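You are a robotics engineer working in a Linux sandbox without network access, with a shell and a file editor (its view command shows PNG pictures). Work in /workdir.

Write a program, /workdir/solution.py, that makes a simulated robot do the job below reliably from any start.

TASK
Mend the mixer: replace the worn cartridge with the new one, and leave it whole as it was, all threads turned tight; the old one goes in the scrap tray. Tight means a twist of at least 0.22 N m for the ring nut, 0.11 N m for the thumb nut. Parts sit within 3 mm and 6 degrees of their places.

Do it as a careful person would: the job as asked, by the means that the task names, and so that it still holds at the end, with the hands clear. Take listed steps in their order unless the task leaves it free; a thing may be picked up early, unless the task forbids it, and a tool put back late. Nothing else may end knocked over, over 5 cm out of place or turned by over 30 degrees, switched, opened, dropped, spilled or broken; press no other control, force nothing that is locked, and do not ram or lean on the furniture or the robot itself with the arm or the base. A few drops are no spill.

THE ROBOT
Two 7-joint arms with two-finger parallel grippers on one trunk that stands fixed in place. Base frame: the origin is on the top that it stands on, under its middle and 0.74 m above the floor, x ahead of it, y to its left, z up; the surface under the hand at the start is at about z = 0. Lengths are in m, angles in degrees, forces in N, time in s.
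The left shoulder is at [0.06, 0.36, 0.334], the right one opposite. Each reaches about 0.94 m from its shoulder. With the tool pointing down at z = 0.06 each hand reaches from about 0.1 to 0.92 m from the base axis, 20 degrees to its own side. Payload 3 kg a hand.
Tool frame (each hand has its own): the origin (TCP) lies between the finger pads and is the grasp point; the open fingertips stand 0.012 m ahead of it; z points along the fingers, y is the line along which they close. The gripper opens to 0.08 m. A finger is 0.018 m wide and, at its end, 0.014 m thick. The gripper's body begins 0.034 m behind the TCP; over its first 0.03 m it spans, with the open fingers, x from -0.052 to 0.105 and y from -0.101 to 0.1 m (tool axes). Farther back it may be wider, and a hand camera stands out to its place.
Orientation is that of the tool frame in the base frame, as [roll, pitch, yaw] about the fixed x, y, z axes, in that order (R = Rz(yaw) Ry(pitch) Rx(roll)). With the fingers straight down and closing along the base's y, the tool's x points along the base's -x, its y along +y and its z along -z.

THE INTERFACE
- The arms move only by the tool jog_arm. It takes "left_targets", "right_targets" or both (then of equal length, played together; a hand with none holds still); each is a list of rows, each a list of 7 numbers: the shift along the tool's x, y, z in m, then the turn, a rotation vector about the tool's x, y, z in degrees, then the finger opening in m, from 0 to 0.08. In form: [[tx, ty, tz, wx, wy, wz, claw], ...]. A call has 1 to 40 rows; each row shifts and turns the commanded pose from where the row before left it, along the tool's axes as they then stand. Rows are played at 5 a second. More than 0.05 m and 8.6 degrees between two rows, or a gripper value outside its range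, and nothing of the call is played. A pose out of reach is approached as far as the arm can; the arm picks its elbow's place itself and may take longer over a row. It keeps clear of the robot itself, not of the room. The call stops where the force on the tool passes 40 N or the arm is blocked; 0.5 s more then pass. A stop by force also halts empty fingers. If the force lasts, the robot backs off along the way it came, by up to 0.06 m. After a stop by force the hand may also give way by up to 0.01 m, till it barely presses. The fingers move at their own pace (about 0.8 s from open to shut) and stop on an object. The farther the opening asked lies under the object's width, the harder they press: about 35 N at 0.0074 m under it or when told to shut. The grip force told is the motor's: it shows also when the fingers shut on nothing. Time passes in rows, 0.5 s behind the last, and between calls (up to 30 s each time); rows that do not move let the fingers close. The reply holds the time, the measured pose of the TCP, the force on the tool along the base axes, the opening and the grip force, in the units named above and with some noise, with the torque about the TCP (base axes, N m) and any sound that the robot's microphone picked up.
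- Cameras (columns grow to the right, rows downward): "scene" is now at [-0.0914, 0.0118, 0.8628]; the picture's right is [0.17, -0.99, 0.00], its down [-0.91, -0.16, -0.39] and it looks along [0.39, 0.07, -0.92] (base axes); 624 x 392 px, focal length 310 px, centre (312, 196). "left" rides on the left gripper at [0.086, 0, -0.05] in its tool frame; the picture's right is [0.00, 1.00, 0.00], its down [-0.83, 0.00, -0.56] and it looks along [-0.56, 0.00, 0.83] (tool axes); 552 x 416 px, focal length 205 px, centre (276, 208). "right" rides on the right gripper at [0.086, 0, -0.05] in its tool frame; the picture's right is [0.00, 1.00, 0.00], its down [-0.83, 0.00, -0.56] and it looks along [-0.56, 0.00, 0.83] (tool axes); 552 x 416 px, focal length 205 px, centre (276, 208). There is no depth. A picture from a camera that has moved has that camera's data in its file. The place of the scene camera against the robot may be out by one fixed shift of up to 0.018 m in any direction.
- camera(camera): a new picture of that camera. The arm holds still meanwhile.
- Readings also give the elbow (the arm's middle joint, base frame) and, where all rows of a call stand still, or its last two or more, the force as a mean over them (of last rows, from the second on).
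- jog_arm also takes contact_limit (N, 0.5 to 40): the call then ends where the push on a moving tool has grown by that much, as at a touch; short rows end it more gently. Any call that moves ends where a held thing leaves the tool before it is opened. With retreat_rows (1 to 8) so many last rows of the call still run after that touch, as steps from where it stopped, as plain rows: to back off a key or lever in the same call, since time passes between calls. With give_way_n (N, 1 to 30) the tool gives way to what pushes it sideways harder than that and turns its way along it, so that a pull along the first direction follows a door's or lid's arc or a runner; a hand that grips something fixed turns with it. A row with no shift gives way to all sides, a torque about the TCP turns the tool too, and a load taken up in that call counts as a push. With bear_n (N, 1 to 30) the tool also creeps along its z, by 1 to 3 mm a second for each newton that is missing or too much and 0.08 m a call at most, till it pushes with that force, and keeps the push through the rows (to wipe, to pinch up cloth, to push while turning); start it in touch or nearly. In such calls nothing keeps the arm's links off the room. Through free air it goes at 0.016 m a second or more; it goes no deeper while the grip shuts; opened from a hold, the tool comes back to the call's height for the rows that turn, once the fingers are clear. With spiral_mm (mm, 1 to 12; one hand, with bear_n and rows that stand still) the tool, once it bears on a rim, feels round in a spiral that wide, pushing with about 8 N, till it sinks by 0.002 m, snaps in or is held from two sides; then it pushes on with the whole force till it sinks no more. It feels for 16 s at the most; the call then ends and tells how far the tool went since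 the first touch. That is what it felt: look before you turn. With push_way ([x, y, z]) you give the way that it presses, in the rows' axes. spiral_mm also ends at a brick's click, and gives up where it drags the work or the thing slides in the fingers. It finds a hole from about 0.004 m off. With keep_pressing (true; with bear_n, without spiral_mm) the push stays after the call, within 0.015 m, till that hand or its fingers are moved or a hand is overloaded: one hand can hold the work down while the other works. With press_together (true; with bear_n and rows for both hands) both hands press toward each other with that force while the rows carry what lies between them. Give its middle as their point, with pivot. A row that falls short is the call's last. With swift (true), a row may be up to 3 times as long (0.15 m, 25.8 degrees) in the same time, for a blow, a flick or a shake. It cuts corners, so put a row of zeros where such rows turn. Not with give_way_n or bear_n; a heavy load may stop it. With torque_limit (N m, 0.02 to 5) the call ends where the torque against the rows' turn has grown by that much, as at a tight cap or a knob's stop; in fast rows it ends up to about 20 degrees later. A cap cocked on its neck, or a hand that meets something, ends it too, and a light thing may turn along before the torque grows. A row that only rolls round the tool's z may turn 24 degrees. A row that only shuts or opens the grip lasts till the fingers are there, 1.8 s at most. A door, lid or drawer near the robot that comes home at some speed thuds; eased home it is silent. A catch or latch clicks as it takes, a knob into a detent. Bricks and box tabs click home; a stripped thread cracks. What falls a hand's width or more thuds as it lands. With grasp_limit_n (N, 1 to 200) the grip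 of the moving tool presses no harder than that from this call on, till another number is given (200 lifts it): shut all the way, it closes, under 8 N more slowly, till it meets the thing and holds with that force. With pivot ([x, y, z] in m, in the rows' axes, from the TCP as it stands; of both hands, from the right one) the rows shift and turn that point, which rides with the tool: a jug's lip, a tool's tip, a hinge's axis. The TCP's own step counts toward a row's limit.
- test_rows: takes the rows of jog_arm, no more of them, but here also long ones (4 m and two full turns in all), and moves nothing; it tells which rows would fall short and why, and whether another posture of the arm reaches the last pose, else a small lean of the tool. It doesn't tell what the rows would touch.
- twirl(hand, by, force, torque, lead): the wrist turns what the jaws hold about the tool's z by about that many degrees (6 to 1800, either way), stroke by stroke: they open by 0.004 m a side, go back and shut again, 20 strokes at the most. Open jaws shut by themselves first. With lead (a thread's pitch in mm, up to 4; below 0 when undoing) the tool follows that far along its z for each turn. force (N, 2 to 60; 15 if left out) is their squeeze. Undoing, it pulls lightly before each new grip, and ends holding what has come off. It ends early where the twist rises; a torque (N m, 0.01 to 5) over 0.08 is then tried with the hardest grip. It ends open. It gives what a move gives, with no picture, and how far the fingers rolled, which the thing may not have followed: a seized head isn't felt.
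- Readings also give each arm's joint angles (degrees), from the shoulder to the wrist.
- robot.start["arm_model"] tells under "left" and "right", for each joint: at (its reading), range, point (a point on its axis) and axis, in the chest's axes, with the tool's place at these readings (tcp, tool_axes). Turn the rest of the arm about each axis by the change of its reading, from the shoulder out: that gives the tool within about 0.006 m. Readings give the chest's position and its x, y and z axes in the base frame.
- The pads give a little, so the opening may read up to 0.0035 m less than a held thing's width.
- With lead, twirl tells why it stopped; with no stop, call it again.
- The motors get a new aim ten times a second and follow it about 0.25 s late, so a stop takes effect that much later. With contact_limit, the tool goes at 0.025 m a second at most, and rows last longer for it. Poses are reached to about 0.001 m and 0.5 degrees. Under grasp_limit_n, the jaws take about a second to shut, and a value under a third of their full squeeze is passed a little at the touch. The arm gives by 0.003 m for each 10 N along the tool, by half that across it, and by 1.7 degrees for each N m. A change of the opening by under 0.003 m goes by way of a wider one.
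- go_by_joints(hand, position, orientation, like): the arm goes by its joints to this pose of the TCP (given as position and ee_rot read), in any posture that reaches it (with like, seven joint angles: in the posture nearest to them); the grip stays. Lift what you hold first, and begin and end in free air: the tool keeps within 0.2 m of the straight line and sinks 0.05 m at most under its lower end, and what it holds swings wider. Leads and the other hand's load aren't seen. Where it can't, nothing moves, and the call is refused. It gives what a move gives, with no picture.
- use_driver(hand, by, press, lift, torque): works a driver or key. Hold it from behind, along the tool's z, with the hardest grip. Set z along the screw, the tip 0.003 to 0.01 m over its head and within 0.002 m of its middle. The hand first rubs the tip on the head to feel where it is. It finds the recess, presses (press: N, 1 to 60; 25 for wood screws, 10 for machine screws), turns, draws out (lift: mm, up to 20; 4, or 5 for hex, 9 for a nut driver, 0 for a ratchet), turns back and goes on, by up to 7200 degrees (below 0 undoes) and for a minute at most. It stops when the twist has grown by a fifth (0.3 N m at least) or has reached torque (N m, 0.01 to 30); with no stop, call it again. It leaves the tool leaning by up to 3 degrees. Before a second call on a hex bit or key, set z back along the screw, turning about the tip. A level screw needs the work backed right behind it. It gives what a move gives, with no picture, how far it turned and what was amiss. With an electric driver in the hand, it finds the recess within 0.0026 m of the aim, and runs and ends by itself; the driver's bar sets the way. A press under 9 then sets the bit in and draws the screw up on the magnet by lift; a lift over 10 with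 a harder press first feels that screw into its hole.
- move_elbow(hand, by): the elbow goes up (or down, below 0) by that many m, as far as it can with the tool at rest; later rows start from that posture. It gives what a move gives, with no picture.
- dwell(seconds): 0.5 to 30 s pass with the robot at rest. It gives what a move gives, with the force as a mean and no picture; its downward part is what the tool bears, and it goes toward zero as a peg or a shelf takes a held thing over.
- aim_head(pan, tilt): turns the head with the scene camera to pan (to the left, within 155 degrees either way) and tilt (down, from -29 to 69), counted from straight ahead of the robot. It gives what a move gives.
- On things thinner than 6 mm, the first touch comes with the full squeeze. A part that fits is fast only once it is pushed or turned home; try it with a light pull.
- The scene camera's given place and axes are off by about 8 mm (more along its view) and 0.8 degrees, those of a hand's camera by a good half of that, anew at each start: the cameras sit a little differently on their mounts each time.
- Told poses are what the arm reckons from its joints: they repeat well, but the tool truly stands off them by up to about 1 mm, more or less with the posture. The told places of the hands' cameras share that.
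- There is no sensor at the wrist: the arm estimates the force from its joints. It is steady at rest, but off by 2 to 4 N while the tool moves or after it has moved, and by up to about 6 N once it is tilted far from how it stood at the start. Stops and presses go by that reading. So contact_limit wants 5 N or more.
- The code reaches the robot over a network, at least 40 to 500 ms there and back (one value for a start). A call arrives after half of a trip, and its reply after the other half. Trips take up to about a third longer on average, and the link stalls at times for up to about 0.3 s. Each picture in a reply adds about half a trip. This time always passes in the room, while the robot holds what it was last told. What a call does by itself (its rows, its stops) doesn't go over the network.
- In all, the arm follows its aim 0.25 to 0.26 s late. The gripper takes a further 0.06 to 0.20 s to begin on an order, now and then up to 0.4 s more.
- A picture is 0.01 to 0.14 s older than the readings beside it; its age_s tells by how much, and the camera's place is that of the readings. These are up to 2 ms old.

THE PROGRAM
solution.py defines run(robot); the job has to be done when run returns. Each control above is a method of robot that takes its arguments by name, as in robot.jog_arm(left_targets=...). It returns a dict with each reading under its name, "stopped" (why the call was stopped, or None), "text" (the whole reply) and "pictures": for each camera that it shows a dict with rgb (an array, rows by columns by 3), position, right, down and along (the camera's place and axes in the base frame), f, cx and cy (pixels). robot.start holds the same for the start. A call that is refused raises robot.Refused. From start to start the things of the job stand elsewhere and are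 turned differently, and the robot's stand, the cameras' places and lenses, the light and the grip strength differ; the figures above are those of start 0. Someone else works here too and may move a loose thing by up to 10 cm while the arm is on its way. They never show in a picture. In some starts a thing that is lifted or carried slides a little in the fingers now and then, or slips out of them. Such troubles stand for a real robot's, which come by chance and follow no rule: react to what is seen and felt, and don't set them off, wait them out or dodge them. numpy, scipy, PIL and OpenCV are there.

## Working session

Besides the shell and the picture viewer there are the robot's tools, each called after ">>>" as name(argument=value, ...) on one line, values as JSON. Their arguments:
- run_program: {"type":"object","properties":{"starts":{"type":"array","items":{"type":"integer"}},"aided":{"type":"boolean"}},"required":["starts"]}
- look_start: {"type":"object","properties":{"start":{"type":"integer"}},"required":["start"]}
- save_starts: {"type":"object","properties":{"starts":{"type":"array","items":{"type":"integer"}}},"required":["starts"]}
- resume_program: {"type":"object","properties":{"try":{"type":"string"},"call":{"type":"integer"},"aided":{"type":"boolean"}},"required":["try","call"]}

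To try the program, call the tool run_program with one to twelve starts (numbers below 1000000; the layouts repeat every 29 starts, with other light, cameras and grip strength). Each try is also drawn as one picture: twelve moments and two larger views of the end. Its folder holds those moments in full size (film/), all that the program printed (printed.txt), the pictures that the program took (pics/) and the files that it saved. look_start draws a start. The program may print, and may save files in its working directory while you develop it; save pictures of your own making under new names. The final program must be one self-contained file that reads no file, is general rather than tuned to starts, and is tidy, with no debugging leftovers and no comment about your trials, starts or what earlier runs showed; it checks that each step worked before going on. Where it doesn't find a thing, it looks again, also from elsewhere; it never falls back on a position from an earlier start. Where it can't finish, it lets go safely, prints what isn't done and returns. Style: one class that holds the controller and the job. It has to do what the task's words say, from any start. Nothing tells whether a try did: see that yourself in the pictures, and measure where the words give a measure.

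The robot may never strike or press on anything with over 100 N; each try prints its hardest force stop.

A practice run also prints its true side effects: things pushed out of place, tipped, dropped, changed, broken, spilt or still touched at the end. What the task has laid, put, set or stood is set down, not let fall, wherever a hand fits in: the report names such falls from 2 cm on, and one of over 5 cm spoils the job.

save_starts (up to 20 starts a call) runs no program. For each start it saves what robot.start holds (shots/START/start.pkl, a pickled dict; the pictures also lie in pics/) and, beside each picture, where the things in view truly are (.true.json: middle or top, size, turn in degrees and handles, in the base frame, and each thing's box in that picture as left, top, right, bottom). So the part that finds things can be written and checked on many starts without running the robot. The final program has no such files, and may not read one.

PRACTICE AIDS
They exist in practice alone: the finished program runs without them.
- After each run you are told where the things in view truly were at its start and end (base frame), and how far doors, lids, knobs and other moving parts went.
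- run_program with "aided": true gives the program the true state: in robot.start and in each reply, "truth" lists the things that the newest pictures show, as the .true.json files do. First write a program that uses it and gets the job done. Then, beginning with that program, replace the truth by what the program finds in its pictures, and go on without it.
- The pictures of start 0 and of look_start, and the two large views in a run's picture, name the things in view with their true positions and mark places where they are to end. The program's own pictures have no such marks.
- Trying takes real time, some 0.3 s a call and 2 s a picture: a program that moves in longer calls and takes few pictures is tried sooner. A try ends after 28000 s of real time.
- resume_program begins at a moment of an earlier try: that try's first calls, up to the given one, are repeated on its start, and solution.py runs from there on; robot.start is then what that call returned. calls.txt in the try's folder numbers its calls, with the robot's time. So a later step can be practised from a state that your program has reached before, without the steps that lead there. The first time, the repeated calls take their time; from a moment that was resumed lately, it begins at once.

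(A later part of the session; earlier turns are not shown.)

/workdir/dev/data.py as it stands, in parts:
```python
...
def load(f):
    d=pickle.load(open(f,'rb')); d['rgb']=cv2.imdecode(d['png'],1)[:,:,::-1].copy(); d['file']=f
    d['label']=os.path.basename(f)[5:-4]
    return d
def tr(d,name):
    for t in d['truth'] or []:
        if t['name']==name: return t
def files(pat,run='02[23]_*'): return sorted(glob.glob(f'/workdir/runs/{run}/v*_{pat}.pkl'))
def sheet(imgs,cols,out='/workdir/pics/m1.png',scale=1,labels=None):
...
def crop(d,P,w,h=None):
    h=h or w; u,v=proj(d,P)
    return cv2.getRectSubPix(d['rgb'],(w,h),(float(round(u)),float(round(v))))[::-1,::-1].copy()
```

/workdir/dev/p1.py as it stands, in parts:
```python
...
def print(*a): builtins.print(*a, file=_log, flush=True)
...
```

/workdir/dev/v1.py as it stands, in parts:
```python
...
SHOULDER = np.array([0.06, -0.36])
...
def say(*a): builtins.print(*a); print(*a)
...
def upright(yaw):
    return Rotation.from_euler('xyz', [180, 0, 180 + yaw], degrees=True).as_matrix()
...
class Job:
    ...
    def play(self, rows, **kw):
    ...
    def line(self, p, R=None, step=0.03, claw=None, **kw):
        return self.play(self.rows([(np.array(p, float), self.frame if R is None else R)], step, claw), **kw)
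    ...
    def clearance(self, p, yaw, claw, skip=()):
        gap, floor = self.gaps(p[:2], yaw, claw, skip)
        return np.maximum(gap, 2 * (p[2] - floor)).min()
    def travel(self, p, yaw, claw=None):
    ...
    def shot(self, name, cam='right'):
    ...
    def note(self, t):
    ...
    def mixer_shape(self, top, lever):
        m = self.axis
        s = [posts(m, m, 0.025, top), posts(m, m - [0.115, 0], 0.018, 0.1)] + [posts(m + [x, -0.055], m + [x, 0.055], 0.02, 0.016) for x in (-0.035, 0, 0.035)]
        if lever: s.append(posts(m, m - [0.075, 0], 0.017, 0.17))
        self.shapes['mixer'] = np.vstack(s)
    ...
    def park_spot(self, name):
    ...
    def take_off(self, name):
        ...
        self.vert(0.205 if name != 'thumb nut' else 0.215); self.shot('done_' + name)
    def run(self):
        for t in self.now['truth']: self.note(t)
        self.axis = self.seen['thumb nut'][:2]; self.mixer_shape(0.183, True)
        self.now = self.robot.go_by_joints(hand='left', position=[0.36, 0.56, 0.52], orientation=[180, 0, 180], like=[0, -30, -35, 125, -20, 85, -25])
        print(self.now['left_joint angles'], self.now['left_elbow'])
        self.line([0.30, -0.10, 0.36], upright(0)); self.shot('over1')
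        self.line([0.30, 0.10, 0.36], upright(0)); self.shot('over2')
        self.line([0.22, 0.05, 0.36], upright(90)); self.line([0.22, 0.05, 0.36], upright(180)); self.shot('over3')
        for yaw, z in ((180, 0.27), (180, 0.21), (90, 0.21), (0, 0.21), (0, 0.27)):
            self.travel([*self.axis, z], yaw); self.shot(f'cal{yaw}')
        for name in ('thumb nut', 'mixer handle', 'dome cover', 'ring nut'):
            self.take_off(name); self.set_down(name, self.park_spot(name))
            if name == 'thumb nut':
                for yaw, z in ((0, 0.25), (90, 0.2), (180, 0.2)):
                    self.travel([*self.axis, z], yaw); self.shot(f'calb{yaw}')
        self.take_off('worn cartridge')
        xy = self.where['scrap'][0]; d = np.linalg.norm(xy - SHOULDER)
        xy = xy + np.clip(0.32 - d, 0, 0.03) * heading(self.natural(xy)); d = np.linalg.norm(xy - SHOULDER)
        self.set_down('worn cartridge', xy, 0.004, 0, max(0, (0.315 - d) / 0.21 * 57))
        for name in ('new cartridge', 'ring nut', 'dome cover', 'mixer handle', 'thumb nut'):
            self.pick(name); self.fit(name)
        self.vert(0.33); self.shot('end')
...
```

View /workdir/pics/m1.png

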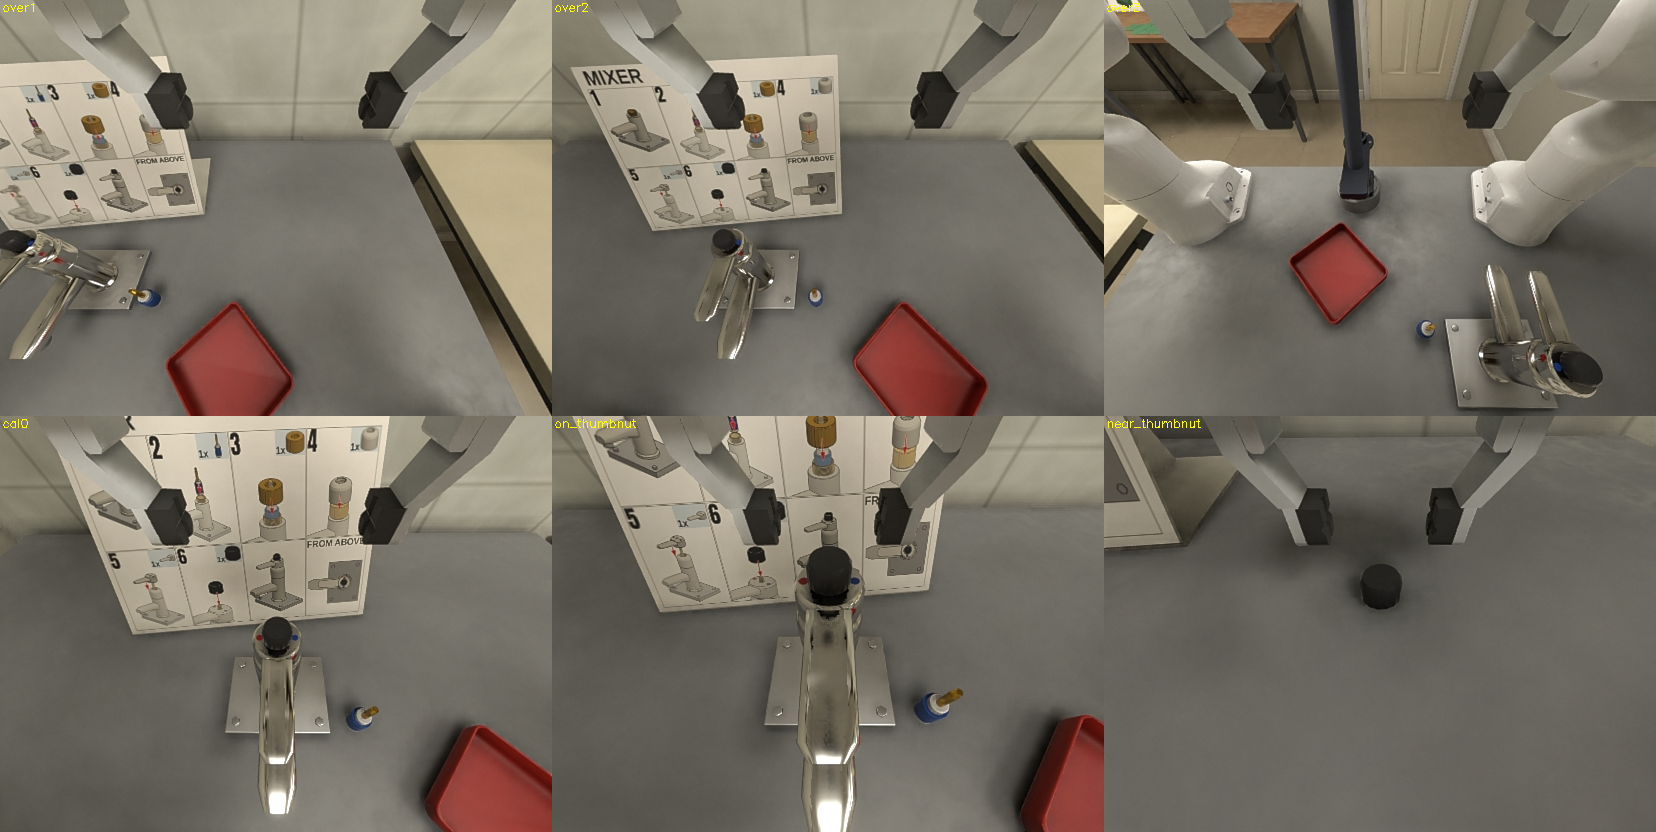

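View /workdir/start0/pics/000_scene.png

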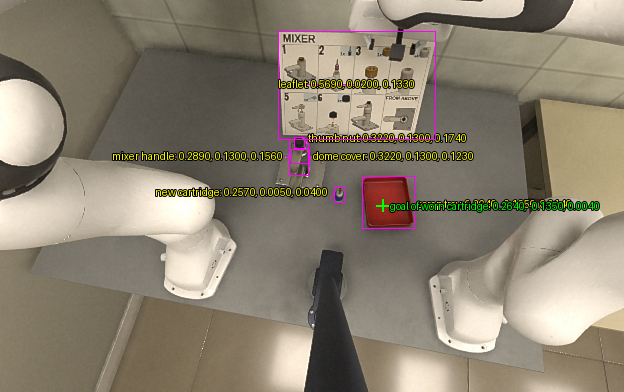

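```bash
cd /workdir; cat dev/p1.py | head -60; cat > /tmp/a.py <<'E'
import sys; sys.path.insert(0,'/workdir/dev')
from data import *
r='023_start10'
ims=[];lab=[]
for pre in ('on','near','up','over'):
  for k in ('thumbnut','mixerhandle','domecover','ringnut','newcartridge'):
    f=files(pre+'_'+k,r) or files(pre+'_worncartridge',r)
    d=load(f[-1]); im=d['rgb'][::-1,::-1]; ims.append(im[70:290,186:366].copy()); lab.append(pre+k)
sheet(ims,10,labels=lab,scale=1.1)
E
python3 /tmp/a.py
```

```text
import numpy as np, cv2, pickle
from scipy.spatial.transform import Rotation
np.set_printoptions(precision=4, suppress=True, linewidth=200)

SHOULDER = np.array([0.06, -0.36])
PARTS = {
    'thumb nut': dict(seat=0.165, height=0.017, width=0.025, grip=0.0145, mouth=0.173),
    'mixer handle': dict(seat=0.143, height=0.022, width=0.043, grip=0.0145, mouth=0.173),
    'dome cover': dict(seat=0.105, height=0.036, width=0.048, grip=0.0355, mouth=0.173),
    'ring nut': dict(seat=0.1075, height=0.0245, width=0.041, grip=0.028, mouth=0.173),
    'worn cartridge': dict(seat=0.094, height=0.079, width=0.008, grip=0.056, mouth=0.117),
    'new cartridge': dict(seat=0.094, height=0.079, width=0.008, grip=0.056, mouth=0.117),
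}
import builtins
_log = open('log.txt', 'w')
def print(*a): builtins.print(*a, file=_log, flush=True)
def say(*a): builtins.print(*a); print(*a)
class Trouble(Exception): pass
def upright(yaw):
    return Rotation.from_euler('xyz', [180, 0, 180 + yaw], degrees=True).as_matrix()
def heading(deg):
    return np.array([np.cos(np.radians(deg)), np.sin(np.radians(deg))])
def posts(a, b, radius, top):
    n = int(np.linalg.norm(np.subtract(b, a)) / max(radius, 0.015)) + 2
    return np.c_[np.linspace(a, b, n), np.full(n, radius), np.full(n, top)]

class Job:
    def __init__(self, robot):
        self.robot = robot; self.now = robot.start
        self.resync(); self.claw = 0.08; self.held = None; self.n = 0
        self.shapes = {'robot': np.array([[0, 0, 0.06, 0.14], [-0.04, 0, 0.035, 0.9], [0.06, 0.36, 0.1, 0.9], [0.06, -0.36, 0.1, 0.3]])}
        self.where = {}; self.seen = {}
    def pose(self):
        return np.array(self.now['right_position']), Rotation.from_euler('xyz', self.now['right_ee_rot'], degrees=True).as_matrix()
    def resync(self):
        self.aim, self.frame = self.pose()
    def natural(self, xy):
        d = np.asarray(xy[:2]) - SHOULDER
        return np.degrees(np.arctan2(d[1], d[0]))
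    def yaw(self):
        y = np.degrees(np.arctan2(-self.frame[1, 0], -self.frame[0, 0]))
        return y + 360 * round((self.natural(self.aim) - self.now['right_joint angles'][6] - y) / 360)
    def log(self, tag, j=False):
        l = self.now; h = 'right'
        tr = ''
        for t in l.get('truth') or []:
            if t['name'] == self.held: tr = f"TRUE rel={np.round((np.array(t['centre'])-self.pose()[0])*1000,1)} tilt={t['tilt']} yaw={t['yaw']}"
        print(f"[{tag}] t={l['time_s']} p={l[h+'_position']} e={np.round((self.pose()[0]-self.aim)*1000,1)} F={l[h+'_force']} gap={l[h+'_finger_gap']} gf={l[h+'_gripper_force']} {tr} {l[h+'_joint angles'] if j else ''} {l.get('heard') or ''} {(l['stopped'] or '').replace('stopped in row','row').replace(' (right hand)','').replace('the force on the tool changed by as much as was asked','TOUCH').split(';')[0][:150]}")
    def play(self, rows, **kw):
        for i in range(0, len(rows), 40):
            part = [[float(v) for v in r] for r in rows[i:i + 40]]
            self.now = self.robot.jog_arm(right_targets=part, **kw)
            self.claw = part[-1][6]; self.watch(len(part), kw)
            for r in part:
                self.aim = self.aim + self.frame @ r[:3]
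                self.frame = self.frame @ Rotation.from_rotvec(r[3:6], degrees=True).as_matrix()
            why = self.now['stopped']
            if why and 'contact_limit' in kw and 'row\'s line' in why:
                self.aim[2] = self.pose()[0][2]
                return why
```

View /workdir/pics/m1.png

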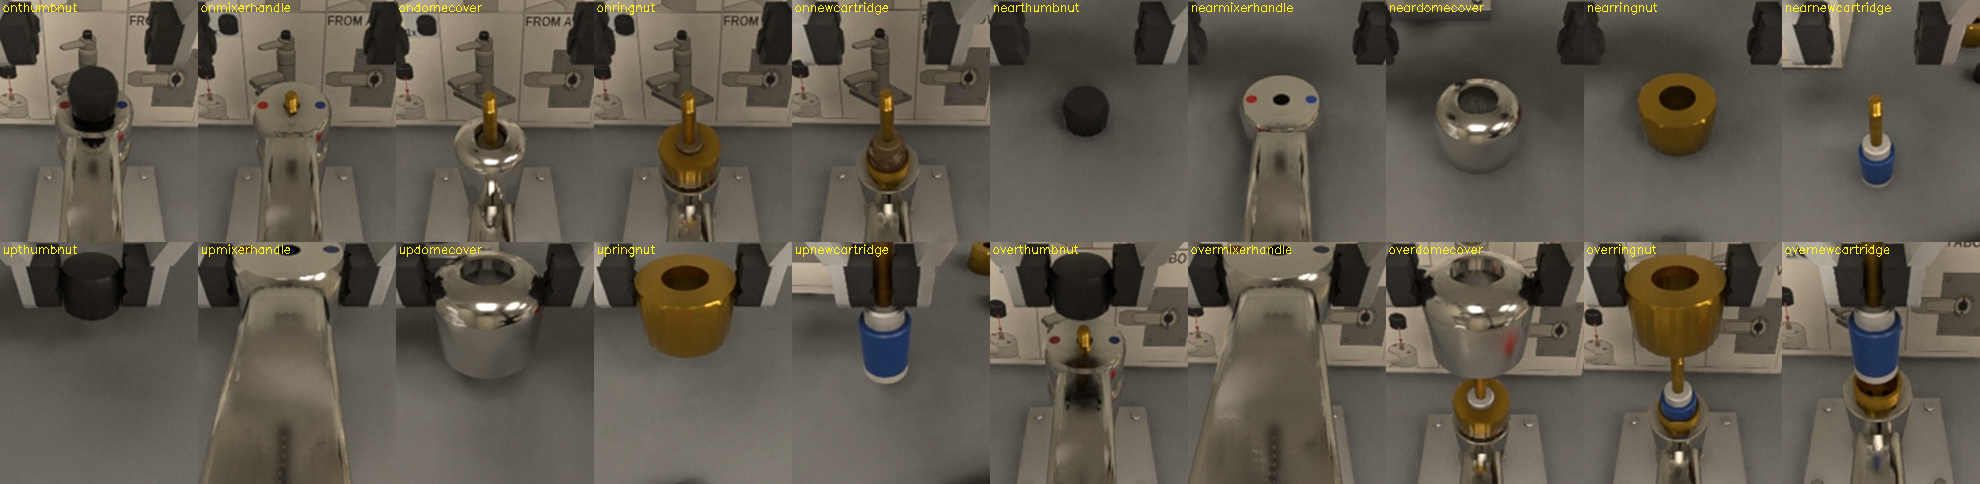

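```bash
cd /workdir; python3 - <<'E'
s=open('dev/v1.py').read()
i=s.index("    def run(self):")
s=s[:i]+'''    def drop(self, name, rng):
        self.shapes['near'] = np.array([[*self.axis, 0.06, 0.1]])
        xy = self.park_spot(name); del self.shapes['near']
        h = rng.uniform(0.09, 0.17); tilt = rng.choice([0, 0, 40, 55, -30])
        self.travel([*xy, h], 0)
        if tilt: self.line([*xy, h], upright(0) @ Rotation.from_euler('y', tilt, degrees=True).as_matrix())
        self.shot('tilted_' + name)
        self.play([[0.02 * rng.choice([-1, 0, 1]), 0.02 * rng.choice([-1, 0, 1]), 0, 0, 0, 0, 0.07]] * 2); self.held = None; self.claw = 0.08
        self.line([*xy, 0.26], upright(0)); self.shot('lost_' + name)
        self.line([*self.axis, 0.3], upright(0)); self.shot('lostb_' + name)
        t = [t for t in self.now['truth'] if t['name'] == name]
        if not t:
            self.line([*self.axis, 0.3], upright(90)); self.line([*self.axis, 0.3], upright(180)); self.shot('lostb_' + name)
            t = [t for t in self.now['truth'] if t['name'] == name]
        say(name, 'h %.2f' % h, tilt, xy, [(q['centre'], q['tilt'], q['yaw']) for q in t])
        if not t: return
        c = np.array(t[0]['centre'])
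        self.shapes[name] = np.array([[*c[:2], 0.06 if 'handle' in name else 0.03, 0.05]])
        if np.linalg.norm(c[:2] - SHOULDER) < 0.36 or self.clearance(np.r_[c[:2], 0.09], 0, 0.08) < 0.01: return
        self.travel([*c[:2], 0.18], 0); self.shot('lostfar_' + name)
        for yaw in (0, 90):
            if self.clearance(np.r_[c[:2], 0.075], yaw, 0.08) > 0.01:
                self.travel([*c[:2], 0.075], yaw); self.shot('lostnear_' + name)
    def run(self):
        for t in self.now['truth']: self.note(t)
        self.axis = self.seen['thumb nut'][:2]; self.mixer_shape(0.183, True)
        rng = np.random.default_rng(int(self.robot.start['pictures']['right']['rgb'].sum()))
        self.now = self.robot.go_by_joints(hand='left', position=[0.36, 0.56, 0.52], orientation=[180, 0, 180], like=[0, -30, -35, 125, -20, 85, -25])
        self.line([0.30, -0.10, 0.36], upright(0)); self.shot('over1')
        self.line([0.30, 0.10, 0.36], upright(0)); self.shot('over2')
        self.line([0.22, 0.05, 0.36], upright(90)); self.line([0.22, 0.05, 0.36], upright(180)); self.shot('over3')
        for yaw, z in ((180, 0.27), (180, 0.21), (90, 0.21), (0, 0.21), (0, 0.27)):
            self.travel([*self.axis, z], yaw); self.shot(f'cal{yaw}')
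        for name in ('thumb nut', 'mixer handle', 'dome cover', 'ring nut', 'worn cartridge'):
            self.take_off(name); self.drop(name, rng)
            if name == 'thumb nut':
                for yaw, z in ((0, 0.25), (90, 0.2), (180, 0.2)):
                    self.travel([*self.axis, z], yaw); self.shot(f'calb{yaw}')
        self.travel([*self.axis, 0.21], 0); self.shot('bare')
        self.travel([*self.axis, 0.16], 0); self.shot('bare2')
def run(robot):
    j = Job(robot)
    try: j.run()
    except Trouble as e:
        say('TROUBLE', e, j.held)
'''
open('dev/p2.py','w').write(s); open('solution.py','w').write(s)
E
```

```text
(no output)
```

>>> run_program(starts=[0,2,4,6,7,9,10,12], aided=true)

```text
start 0: the program ran to its end; ended at 384 s after 142 calls; force stops 0; side effects: mx worn was dropped, not set down; picture: runs/028_start0/film.png
truly, at the start (base frame, m): new cartridge middle [0.257, 0.005, 0.04], turned 62.0 degrees; dome cover middle [0.322, 0.13, 0.123], turned -90.0 degrees; mixer handle middle [0.289, 0.13, 0.156], turned -90.0 degrees; thumb nut middle [0.322, 0.13, 0.174], turned -90.0 degrees; scrap top [0.264, -0.135, 0.004], turned -78.0 degrees; leaflet middle [0.569, 0.02, 0.133], turned -82.0 degrees; scrap tray middle [0.264, -0.135, 0.014], turned -78.0 degrees
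truly, at the end (base frame, m): new cartridge middle [0.249, 0.012, 0.04], turned 57.0 degrees; ring nut middle [0.369, -0.291, 0.02], turned -128.0 degrees; dome cover middle [0.385, -0.025, 0.018], turned -90.0 degrees; mixer handle middle [0.267, -0.009, 0.011], turned 150.0 degrees; thumb nut middle [0.399, -0.271, 0.009], turned 64.0 degrees; worn cartridge middle [0.434, -0.188, 0.04], turned -90.0 degrees; leaflet middle [0.569, 0.02, 0.133], turned -82.0 degrees; scrap tray middle [0.264, -0.135, 0.014], turned -78.0 degrees
SLIDE thumb nut 138.3 2 [] [-17.6 -22.8 141.8] 0 0 [0.4006, -0.2806, 0.1567] 0.0702
thumb nut h 0.16 0 [ 0.44 -0.32] [([0.418, -0.303, 0.009], 0, 91.0)]
SLIDE mixer handle 187.8 7 [] [ 1.1 -0.4 -0.4] 1 55 [0.3998, -0.0212, 0.1561] 0.0426
SLIDE mixer handle 189.1 2 [] [-114.4   52.8  188.5] -120 177 [0.3766, -0.0601, 0.1882] 0.0696
MOVED new cartridge [0.257 0.005 0.04 ] [0.249 0.012 0.04 ] 57.0 0 at 191.1
mixer handle h 0.15 55 [ 0.4  -0.02] [([0.267, -0.009, 0.011], 178, 150.0)]
SLIDE dome cover 211.1 2 [] [-24.7 -24.9  95.2] 0 0 [0.3595, 0.0001, 0.1329] 0.0696
dome cover h 0.13 0 [ 0.4  -0.04] [([0.385, -0.025, 0.018], 0, -90.0)]
SLIDE ring nut 341.0 5 [] [-0.1  0.1  0.3] 0 40 [0.4792, -0.3204, 0.1073] 0.0399
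SLIDE ring nut 342.4 2 [] [ 72.9  63.3 123.6] 142 90 [0.5104, -0.3609, 0.081] 0.0699
MOVED thumb nut [ 0.418 -0.303  0.009] [ 0.399 -0.271  0.009] 64.0 0 at 344.6
ring nut h 0.11 40 [ 0.48 -0.32] [([0.369, -0.291, 0.02], 90, -128.0)]
SLIDE worn cartridge 365.4 2 [] [-35.  32. 108.] 0 0 [0.3996, -0.2196, 0.1638] 0.0702
worn cartridge h 0.16 0 [ 0.44 -0.18] [([0.434, -0.188, 0.04], 0, -90.0)]

start 2: the program ran to its end; ended at 407 s after 155 calls; force stops 0; side effects: none; picture: runs/028_start2/film.png
truly, at the start (base frame, m): new cartridge middle [0.283, 0.123, 0.04], turned 86.0 degrees; dome cover middle [0.322, 0.23, 0.123], turned -90.0 degrees; mixer handle middle [0.289, 0.23, 0.156], turned -90.0 degrees; thumb nut middle [0.322, 0.23, 0.174], turned -90.0 degrees; scrap top [0.182, -0.03, 0.004], turned -47.0 degrees; leaflet middle [0.541, 0.289, 0.133], turned -84.0 degrees
truly, at the end (base frame, m): new cartridge middle [0.283, 0.123, 0.04], turned 86.0 degrees; ring nut middle [0.561, -0.077, 0.012], turned 87.0 degrees; dome cover middle [0.348, -0.196, 0.018], turned -124.0 degrees; mixer handle middle [0.405, -0.05, 0.011], turned 111.0 degrees; thumb nut middle [0.415, -0.085, 0.009], turned 92.0 degrees; worn cartridge middle [0.34, 0.033, 0.013], turned -83.0 degrees; scrap top [0.182, -0.03, 0.004], turned -47.0 degrees; leaflet middle [0.541, 0.289, 0.133], turned -84.0 degrees; scrap tray middle [0.182, -0.03, 0.014], turned -47.0 degrees
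SLIDE thumb nut 139.4 2 [] [-33.   35.1 144.8] 1 0 [0.3809, -0.1197, 0.1595] 0.0701
thumb nut h 0.16 0 [ 0.42 -0.08] [([0.415, -0.085, 0.009], 0, 92.0)]
SLIDE mixer handle 188.7 7 [] [ 1.   0.1 -0.7] 0 41 [0.5448, -0.0789, 0.1669] 0.0427
SLIDE mixer handle 190.7 2 [] [-23.1  47.3 200.6] -159 178 [0.5456, -0.0953, 0.1566] 0.0697
mixer handle h 0.16 55 [ 0.56 -0.08] [([0.405, -0.05, 0.011], 178, 111.0)]
SLIDE dome cover 227.6 2 [] [206.8 -62.9  66.1] -44 9 [0.5593, -0.1202, 0.1074] 0.0704
dome cover h 0.11 0 [ 0.52 -0.08] [([0.348, -0.196, 0.018], 0, -124.0)]
SLIDE ring nut 347.4 4 [] [ 0.2 -0.4  0.4] -1 30 [0.5217, -0.0788, 0.1319] 0.0398
SLIDE ring nut 349.0 2 [] [ 25.3   2.2 105.1] -3 0 [0.5217, -0.0788, 0.1315] 0.0697
ring nut h 0.13 -30 [ 0.52 -0.08] [([0.561, -0.077, 0.012], 0, 87.0)]
SLIDE worn cartridge 385.0 4 [] [-0.2  0.3  0.5] 0 30 [0.36, 0.0403, 0.115] 0.0071
SLIDE worn cartridge 386.7 2 [] [68.7 33.2 61.8] 7 90 [0.3608, 0.0003, 0.1149] 0.0703
worn cartridge h 0.11 -30 [0.36 0.04] [([0.34, 0.033, 0.013], 90, -83.0)]

start 4: the program ran to its end; ended at 241 s after 96 calls; force stops 1, the hardest at 42 N; side effects: none; picture: runs/028_start4/film.png
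truly, at the start (base frame, m): new cartridge middle [0.219, 0.066, 0.04], turned 121.0 degrees; dome cover middle [0.322, 0.18, 0.123], turned -90.0 degrees; mixer handle middle [0.289, 0.18, 0.156], turned -90.0 degrees; thumb nut middle [0.322, 0.18, 0.174], turned -90.0 degrees; scrap top [0.334, -0.072, 0.004], turned -86.0 degrees; leaflet middle [0.569, 0.089, 0.133], turned -80.0 degrees
truly, at the end (base frame, m): new cartridge middle [0.219, 0.066, 0.04], turned 121.0 degrees; ring nut middle [0.322, 0.18, 0.12], turned -90.0 degrees; dome cover middle [0.69, -0.392, 0.024], turned -132.0 degrees; mixer handle middle [0.446, -0.304, 0.013], turned -91.0 degrees; thumb nut middle [0.332, -0.239, 0.009], turned 90.0 degrees; worn cartridge middle [0.322, 0.18, 0.133], turned -90.0 degrees; scrap top [0.334, -0.072, 0.004], turned -86.0 degrees
SLIDE thumb nut 140.3 6 [] [-0.6  0.7  0.9] 0 41 [0.4396, -0.2409, 0.1116] 0.0241
SLIDE thumb nut 142.1 2 [] [-23.6 -38.7 141.4] 0 180 [0.4085, -0.2007, 0.1372] 0.0702
thumb nut h 0.11 40 [ 0.44 -0.24] [([0.332, -0.239, 0.009], 180, 90.0)]
SLIDE mixer handle 179.1 2 [] [  5.1  16.3 133.2] -2 6 [0.4827, -0.3202, 0.1483] 0.0697
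mixer handle h 0.15 0 [ 0.48 -0.28] [([0.446, -0.304, 0.013], 0, -91.0)]
SLIDE dome cover 222.1 4 [] [ 0.6  0.3 -0.6] 0 30 [0.5584, -0.2796, 0.1494] 0.0466
SLIDE dome cover 223.4 2 [] [ -13.5 -110.8  155.9] -41 88 [0.5936, -0.28, 0.1696] 0.0696
dome cover h 0.15 -30 [ 0.56 -0.28] [([0.69, -0.392, 0.024], 90, -132.0)]
TROUBLE stopped in row 9 (right hand): the force on the tool passed its limit at 42 N (the readings are from after the stop); the commanded pose is now the measured one None

start 6: the program ran to its end; ended at 396 s after 153 calls; force stops 0; side effects: none; picture: runs/028_start6/film.png
truly, at the start (base frame, m): new cartridge middle [0.285, 0.158, 0.04], turned -177.0 degrees; dome cover middle [0.372, 0.08, 0.123], turned -90.0 degrees; mixer handle middle [0.339, 0.08, 0.156], turned -90.0 degrees; thumb nut middle [0.372, 0.08, 0.174], turned -90.0 degrees; scrap top [0.251, -0.168, 0.004], turned -99.0 degrees; leaflet middle [0.645, 0.169, 0.133], turned -93.0 degrees
truly, at the end (base frame, m): new cartridge middle [0.285, 0.158, 0.04], turned -177.0 degrees; ring nut middle [0.145, 0.116, 0.012], turned 90.0 degrees; dome cover middle [0.409, -0.033, 0.018], turned 135.0 degrees; mixer handle middle [0.587, -0.088, 0.013], turned 77.0 degrees; thumb nut middle [0.574, -0.18, 0.009], turned 92.0 degrees; worn cartridge middle [0.498, -0.176, 0.04], turned -93.0 degrees; scrap top [0.251, -0.168, 0.004], turned -99.0 degrees; leaflet middle [0.645, 0.169, 0.133], turned -93.0 degrees; scrap tray middle [0.251, -0.168, 0.014], turned -99.0 degrees
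SLIDE thumb nut 137.8 4 [] [-0.5  0.3  1. ] 0 29 [0.5011, -0.1791, 0.1579] 0.0241
SLIDE thumb nut 139.5 2 [] [ 11.4  -0.7 159.9] 1 0 [0.5013, -0.1792, 0.1582] 0.0694
thumb nut h 0.16 -30 [ 0.5  -0.18] [([0.574, -0.18, 0.009], 0, 92.0)]
SLIDE mixer handle 188.8 4 [] [-0.5 -0.  -0.5] 0 30 [0.5005, -0.1786, 0.1141] 0.0428
SLIDE mixer handle 190.1 2 [] [-99.5  51.4 130.2] 175 14 [0.465, -0.1393, 0.0931] 0.0697
mixer handle h 0.11 -30 [ 0.5  -0.18] [([0.587, -0.088, 0.013], 0, 77.0)]
SLIDE dome cover 214.2 6 [] [ 0.2 -0.2 -0.5] 0 40 [0.4605, -0.1005, 0.0944] 0.0466
SLIDE dome cover 215.5 2 [] [39.8 84.2 70.9] -130 140 [0.4909, -0.1003, 0.0673] 0.0697
dome cover h 0.09 40 [ 0.46 -0.1 ] [([0.409, -0.033, 0.018], 180, 135.0)]
SLIDE ring nut 331.4 2 [] [-25.3  16.8 131.8] 0 0 [0.1192, 0.0994, 0.1611] 0.07
ring nut h 0.16 0 [0.16 0.14] [([0.145, 0.116, 0.012], 0, 90.0)]
SLIDE worn cartridge 374.2 2 [] [ 1.8 43.8 38.6] -3 0 [0.5001, -0.2196, 0.0962] 0.0704
worn cartridge h 0.10 0 [ 0.5  -0.18] [([0.498, -0.176, 0.04], 0, -93.0)]

start 7: the program ran to its end; ended at 397 s after 151 calls; force stops 0; side effects: mx worn was dropped, not set down; picture: runs/028_start7/film.png
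truly, at the start (base frame, m): new cartridge middle [0.439, -0.051, 0.04], turned 99.0 degrees; dome cover middle [0.372, 0.08, 0.123], turned -90.0 degrees; mixer handle middle [0.339, 0.08, 0.156], turned -90.0 degrees; thumb nut middle [0.372, 0.08, 0.174], turned -90.0 degrees; scrap top [0.267, -0.088, 0.004], turned -123.0 degrees; leaflet middle [0.634, -0.009, 0.133], turned -82.0 degrees
truly, at the end (base frame, m): new cartridge middle [0.439, -0.051, 0.04], turned 99.0 degrees; ring nut middle [0.167, 0.146, 0.012], turned 89.0 degrees; dome cover middle [0.282, 0.142, 0.018], turned -91.0 degrees; mixer handle middle [0.31, 0.266, 0.013], turned -87.0 degrees; thumb nut middle [0.482, -0.23, 0.009], turned 138.0 degrees; worn cartridge middle [0.481, -0.197, 0.013], turned -85.0 degrees; scrap top [0.267, -0.088, 0.004], turned -123.0 degrees; scrap tray middle [0.267, -0.088, 0.014], turned -123.0 degrees; leaflet middle [0.634, -0.009, 0.133], turned -82.0 degrees
SLIDE thumb nut 137.5 4 [] [0.3 0.5 0.1] 0 29 [0.4406, -0.2204, 0.1469] 0.0243
SLIDE thumb nut 138.7 2 [] [ 58.  -46.1 133.8] 56 164 [0.4755, -0.1795, 0.1669] 0.0704
thumb nut h 0.15 -30 [ 0.44 -0.22] [([0.482, -0.23, 0.009], 180, 138.0)]
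SLIDE mixer handle 181.8 2 [] [ 18.   16.5 149.1] 0 9 [0.3586, 0.2402, 0.1656] 0.0698
mixer handle h 0.17 0 [0.32 0.28] [([0.31, 0.266, 0.013], 0, -87.0)]
SLIDE dome cover 216.1 4 [] [ 0.3 -0.2  0.3] 0 30 [0.1606, 0.1406, 0.1041] 0.0467
SLIDE dome cover 217.7 2 [] [-65.4   1.3 112.5] -1 169 [0.1578, 0.1401, 0.102] 0.0694
dome cover h 0.10 -30 [0.16 0.14] [([0.282, 0.142, 0.018], 180, -91.0)]
SLIDE ring nut 334.6 2 [] [ 32.7 -33.7 134.9] -1 0 [0.2004, 0.1801, 0.167] 0.0698
ring nut h 0.17 0 [0.16 0.14] [([0.167, 0.146, 0.012], 0, 89.0)]
SLIDE worn cartridge 377.7 7 [] [ 0.5 -0.2  0.4] 0 55 [0.4196, -0.2202, 0.1003] 0.0074
SLIDE worn cartridge 379.6 2 [] [-146.   -17.   -16.5] 5 90 [0.3969, -0.1801, 0.1322] 0.0704
worn cartridge h 0.10 55 [ 0.42 -0.22] [([0.481, -0.197, 0.013], 90, -85.0)]

start 9: the program ran to its end; ended at 164 s after 44 calls; force stops 1, the hardest at 40 N; side effects: none; picture: runs/028_start9/film.png
truly, at the start (base frame, m): new cartridge middle [0.181, 0.039, 0.04], turned 35.0 degrees; dome cover middle [0.322, 0.13, 0.123], turned -90.0 degrees; mixer handle middle [0.289, 0.13, 0.156], turned -90.0 degrees; thumb nut middle [0.322, 0.13, 0.174], turned -90.0 degrees; scrap top [0.425, -0.103, 0.004], turned -100.0 degrees; leaflet middle [0.571, 0.266, 0.133], turned -84.0 degrees; scrap tray middle [0.425, -0.103, 0.014], turned -100.0 degrees
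truly, at the end (base frame, m): new cartridge middle [0.181, 0.039, 0.04], turned 35.0 degrees; dome cover middle [0.322, 0.13, 0.123], turned -90.0 degrees; mixer handle middle [0.289, 0.13, 0.156], turned -90.0 degrees; thumb nut middle [0.672, -0.259, 0.009], turned 91.0 degrees; scrap top [0.425, -0.103, 0.004], turned -100.0 degrees; scrap tray middle [0.425, -0.103, 0.014], turned -100.0 degrees
SLIDE thumb nut 143.7 4 [] [-0.  -0.   0.7] 0 30 [0.5197, -0.2601, 0.1078] 0.0241
SLIDE thumb nut 145.8 2 [] [-42.6   0.4 155.9] 0 0 [0.555, -0.2602, 0.1277] 0.0697
thumb nut h 0.11 -30 [ 0.52 -0.26] [([0.672, -0.259, 0.009], 0, 91.0)]
TROUBLE stopped in row 10 (right hand): the force on the tool passed its limit at 40 N (the readings are from after the stop); the commanded pose is now the measured one None

start 10: the program ran to its end; ended at 427 s after 154 calls; force stops 0; side effects: mx worn was dropped, not set down; picture: runs/028_start10/film.png
truly, at the start (base frame, m): new cartridge middle [0.364, -0.004, 0.04], turned -109.0 degrees; dome cover middle [0.372, 0.18, 0.123], turned -90.0 degrees; mixer handle middle [0.339, 0.18, 0.156], turned -90.0 degrees; thumb nut middle [0.372, 0.18, 0.174], turned -90.0 degrees; scrap top [0.237, -0.111, 0.004], turned -75.0 degrees; leaflet middle [0.597, 0.243, 0.133], turned -92.0 degrees
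truly, at the end (base frame, m): new cartridge middle [0.364, -0.004, 0.04], turned -109.0 degrees; ring nut middle [0.351, -0.133, 0.012], turned 102.0 degrees; dome cover middle [0.205, 0.148, 0.024], turned 62.0 degrees; mixer handle middle [0.567, -0.013, 0.017], turned 70.0 degrees; thumb nut middle [0.571, -0.131, 0.013], turned 69.0 degrees; worn cartridge middle [0.485, -0.12, 0.013], turned -90.0 degrees; scrap top [0.236, -0.111, 0.004], turned -76.0 degrees; leaflet middle [0.597, 0.243, 0.133], turned -92.0 degrees; scrap tray middle [0.236, -0.111, 0.014], turned -76.0 degrees
SLIDE thumb nut 143.7 4 [] [-0.1 -0.3  0.3] 0 30 [0.48, -0.1191, 0.0975] 0.0242
SLIDE thumb nut 145.3 2 [] [  4.1 -52.  112.6] -22 90 [0.5159, -0.0791, 0.1179] 0.0696
thumb nut h 0.10 -30 [ 0.48 -0.12] [([0.571, -0.131, 0.013], 90, 69.0)]
SLIDE mixer handle 200.4 4 [] [-0.8 -0.7 -0.6] 0 30 [0.4805, -0.119, 0.1595] 0.0427
SLIDE mixer handle 202.6 2 [] [-36.2  67.5 165.6] 160 90 [0.4807, -0.08, 0.1604] 0.0698
mixer handle h 0.16 -30 [ 0.48 -0.12] [([0.567, -0.013, 0.017], 90, 70.0)]
SLIDE dome cover 228.6 7 [] [-0.2 -0.3  0.6] 0 55 [0.1597, 0.1209, 0.1193] 0.0466
SLIDE dome cover 230.6 2 [] [-140.4   21.3    1.5] 69 124 [0.1371, 0.1603, 0.1521] 0.0696
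dome cover h 0.12 55 [0.16 0.12] [([0.205, 0.148, 0.024], 90, 62.0)]
SLIDE ring nut 361.2 5 [] [0.1 0.2 0.1] 0 40 [0.4803, -0.1197, 0.101] 0.0398
SLIDE ring nut 362.9 2 [] [ 45.9  26.7 135.8] 12 177 [0.4807, -0.16, 0.1007] 0.0698
ring nut h 0.10 40 [ 0.48 -0.12] [([0.351, -0.133, 0.012], 180, 102.0)]
SLIDE worn cartridge 400.9 6 [] [ 0.8  0.2 -0.1] 0 40 [0.4803, -0.1201, 0.1247] 0.0074
SLIDE worn cartridge 402.9 2 [] [-114.9    0.3   66. ] 0 90 [0.4492, -0.1199, 0.15] 0.0702
worn cartridge h 0.12 40 [ 0.48 -0.12] [([0.485, -0.12, 0.013], 90, -90.0)]

start 12: the program ran to its end; ended at 431 s after 145 calls; force stops 0; side effects: none; picture: runs/028_start12/film.png
truly, at the start (base frame, m): new cartridge middle [0.354, -0.01, 0.04], turned 168.0 degrees; dome cover middle [0.372, 0.18, 0.123], turned -90.0 degrees; mixer handle middle [0.339, 0.18, 0.156], turned -90.0 degrees; thumb nut middle [0.372, 0.18, 0.174], turned -90.0 degrees; scrap top [0.26, -0.154, 0.004], turned -106.0 degrees; leaflet middle [0.614, 0.088, 0.133], turned -99.0 degrees
truly, at the end (base frame, m): new cartridge middle [0.354, -0.01, 0.04], turned 168.0 degrees; ring nut middle [0.304, 0.146, 0.019], turned -78.0 degrees; dome cover middle [0.48, -0.337, 0.018], turned 88.0 degrees; mixer handle middle [0.337, -0.251, 0.013], turned -34.0 degrees; thumb nut middle [0.138, 0.04, 0.009], turned 89.0 degrees; worn cartridge middle [0.16, 0.159, 0.04], turned -90.0 degrees; scrap top [0.258, -0.153, 0.004], turned -106.0 degrees; leaflet middle [0.614, 0.088, 0.133], turned -99.0 degrees; scrap tray middle [0.258, -0.153, 0.014], turned -106.0 degrees
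SLIDE thumb nut 146.0 7 [] [-0.7 -0.7  0.3] 0 55 [0.2004, 0.0397, 0.1515] 0.0242
SLIDE thumb nut 148.2 2 [] [-78.8   0.6 127.3] -2 180 [0.2005, 0.0397, 0.1511] 0.0698
thumb nut h 0.15 55 [0.2  0.04] [([0.138, 0.04, 0.009], 180, 89.0)]
SLIDE mixer handle 187.6 6 [] [ 0.2  0.  -0.8] 0 40 [0.4823, -0.2597, 0.1409] 0.0425
SLIDE mixer handle 189.3 2 [] [-37.8 -31.2 189.4] 53 2 [0.4515, -0.2193, 0.1667] 0.0698
mixer handle h 0.14 40 [ 0.48 -0.26] [([0.337, -0.251, 0.013], 0, -34.0)]
SLIDE dome cover 219.0 2 [] [  -0.1 -124.8   65.3] 179 172 [0.4796, -0.2203, 0.1056] 0.0706
dome cover h 0.11 0 [ 0.48 -0.26] [([0.48, -0.337, 0.018], 180, 88.0)]
SLIDE ring nut 373.1 4 [] [0.4 0.2 0.1] 0 30 [0.1606, 0.1397, 0.1641] 0.0398
SLIDE ring nut 374.6 2 [] [-14.2   5.2 178.2] 13 27 [0.1945, 0.1402, 0.1835] 0.0694
ring nut h 0.16 -30 [0.16 0.14] [([0.304, 0.146, 0.019], 24, -78.0)]
SLIDE worn cartridge 397.6 2 [] [ -0.1 -21.9  50.9] 0 0 [0.1599, 0.1801, 0.1071] 0.0702
worn cartridge h 0.11 0 [0.16 0.14] [([0.16, 0.159, 0.04], 0, -90.0)]
```

```bash
cd /workdir; tail -4 runs/028_start4/log.txt | cut -c1-400; tail -4 runs/028_start9/log.txt | cut -c1-400; cat > /tmp/a.py <<'E'
import sys; sys.path.insert(0,'/workdir/dev')
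from data import *
ims=[];lab=[]
for nm in ('thumb nut','mixer handle','dome cover','ring nut','worn cartridge'):
  for f in files('lostnear_'+nm.replace(' ',''),'028_*'):
    d=load(f); t=tr(d,nm)
    if t is None or t['tilt']<5: continue
    ims.append(crop(d,np.array(t['centre']),200,170)); lab.append(f"{f.split('/')[-2][4:]} {nm[:5]} {t['tilt']}")
print(len(ims))
sheet(ims,7,labels=lab,scale=1.3)
E
python3 /tmp/a.py
```

```text
dome cover h 0.15 -30 [ 0.56 -0.28] [([0.69, -0.392, 0.024], 90, -132.0)]
[STOP] t=241.2 p=[0.6809, -0.4048, 0.0723] e=[0. 0. 0.] F=[-0.6, 0.2, -2.1] gap=0.0796 gf=0.2  [-4.0, 33.9, -0.3, 112.7, 2.2, 30.8, -52.6]  row 9: the force on the tool passed its limit at 42 N (the readings are from after the stop)
stopped in row 9 (right hand): the force on the tool passed its limit at 42 N (the readings are from after the stop); the commanded pose is now the measured one
TROUBLE stopped in row 9 (right hand): the force on the tool passed its limit at 42 N (the readings are from after the stop); the commanded pose is now the measured one None
thumb nut h 0.11 -30 [ 0.52 -0.26] [([0.672, -0.259, 0.009], 0, 91.0)]
[STOP] t=163.7 p=[0.6683, -0.2652, 0.0742] e=[0. 0. 0.] F=[2.7, -1.6, -0.1] gap=0.0798 gf=0.1  [3.1, 33.1, 5.6, 113.8, -4.9, 31.3, -49.3]  row 10: the force on the tool passed its limit at 40 N (the readings are from after the stop)
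stopped in row 10 (right hand): the force on the tool passed its limit at 40 N (the readings are from after the stop); the commanded pose is now the measured one
TROUBLE stopped in row 10 (right hand): the force on the tool passed its limit at 40 N (the readings are from after the stop); the commanded pose is now the measured one None
16
```

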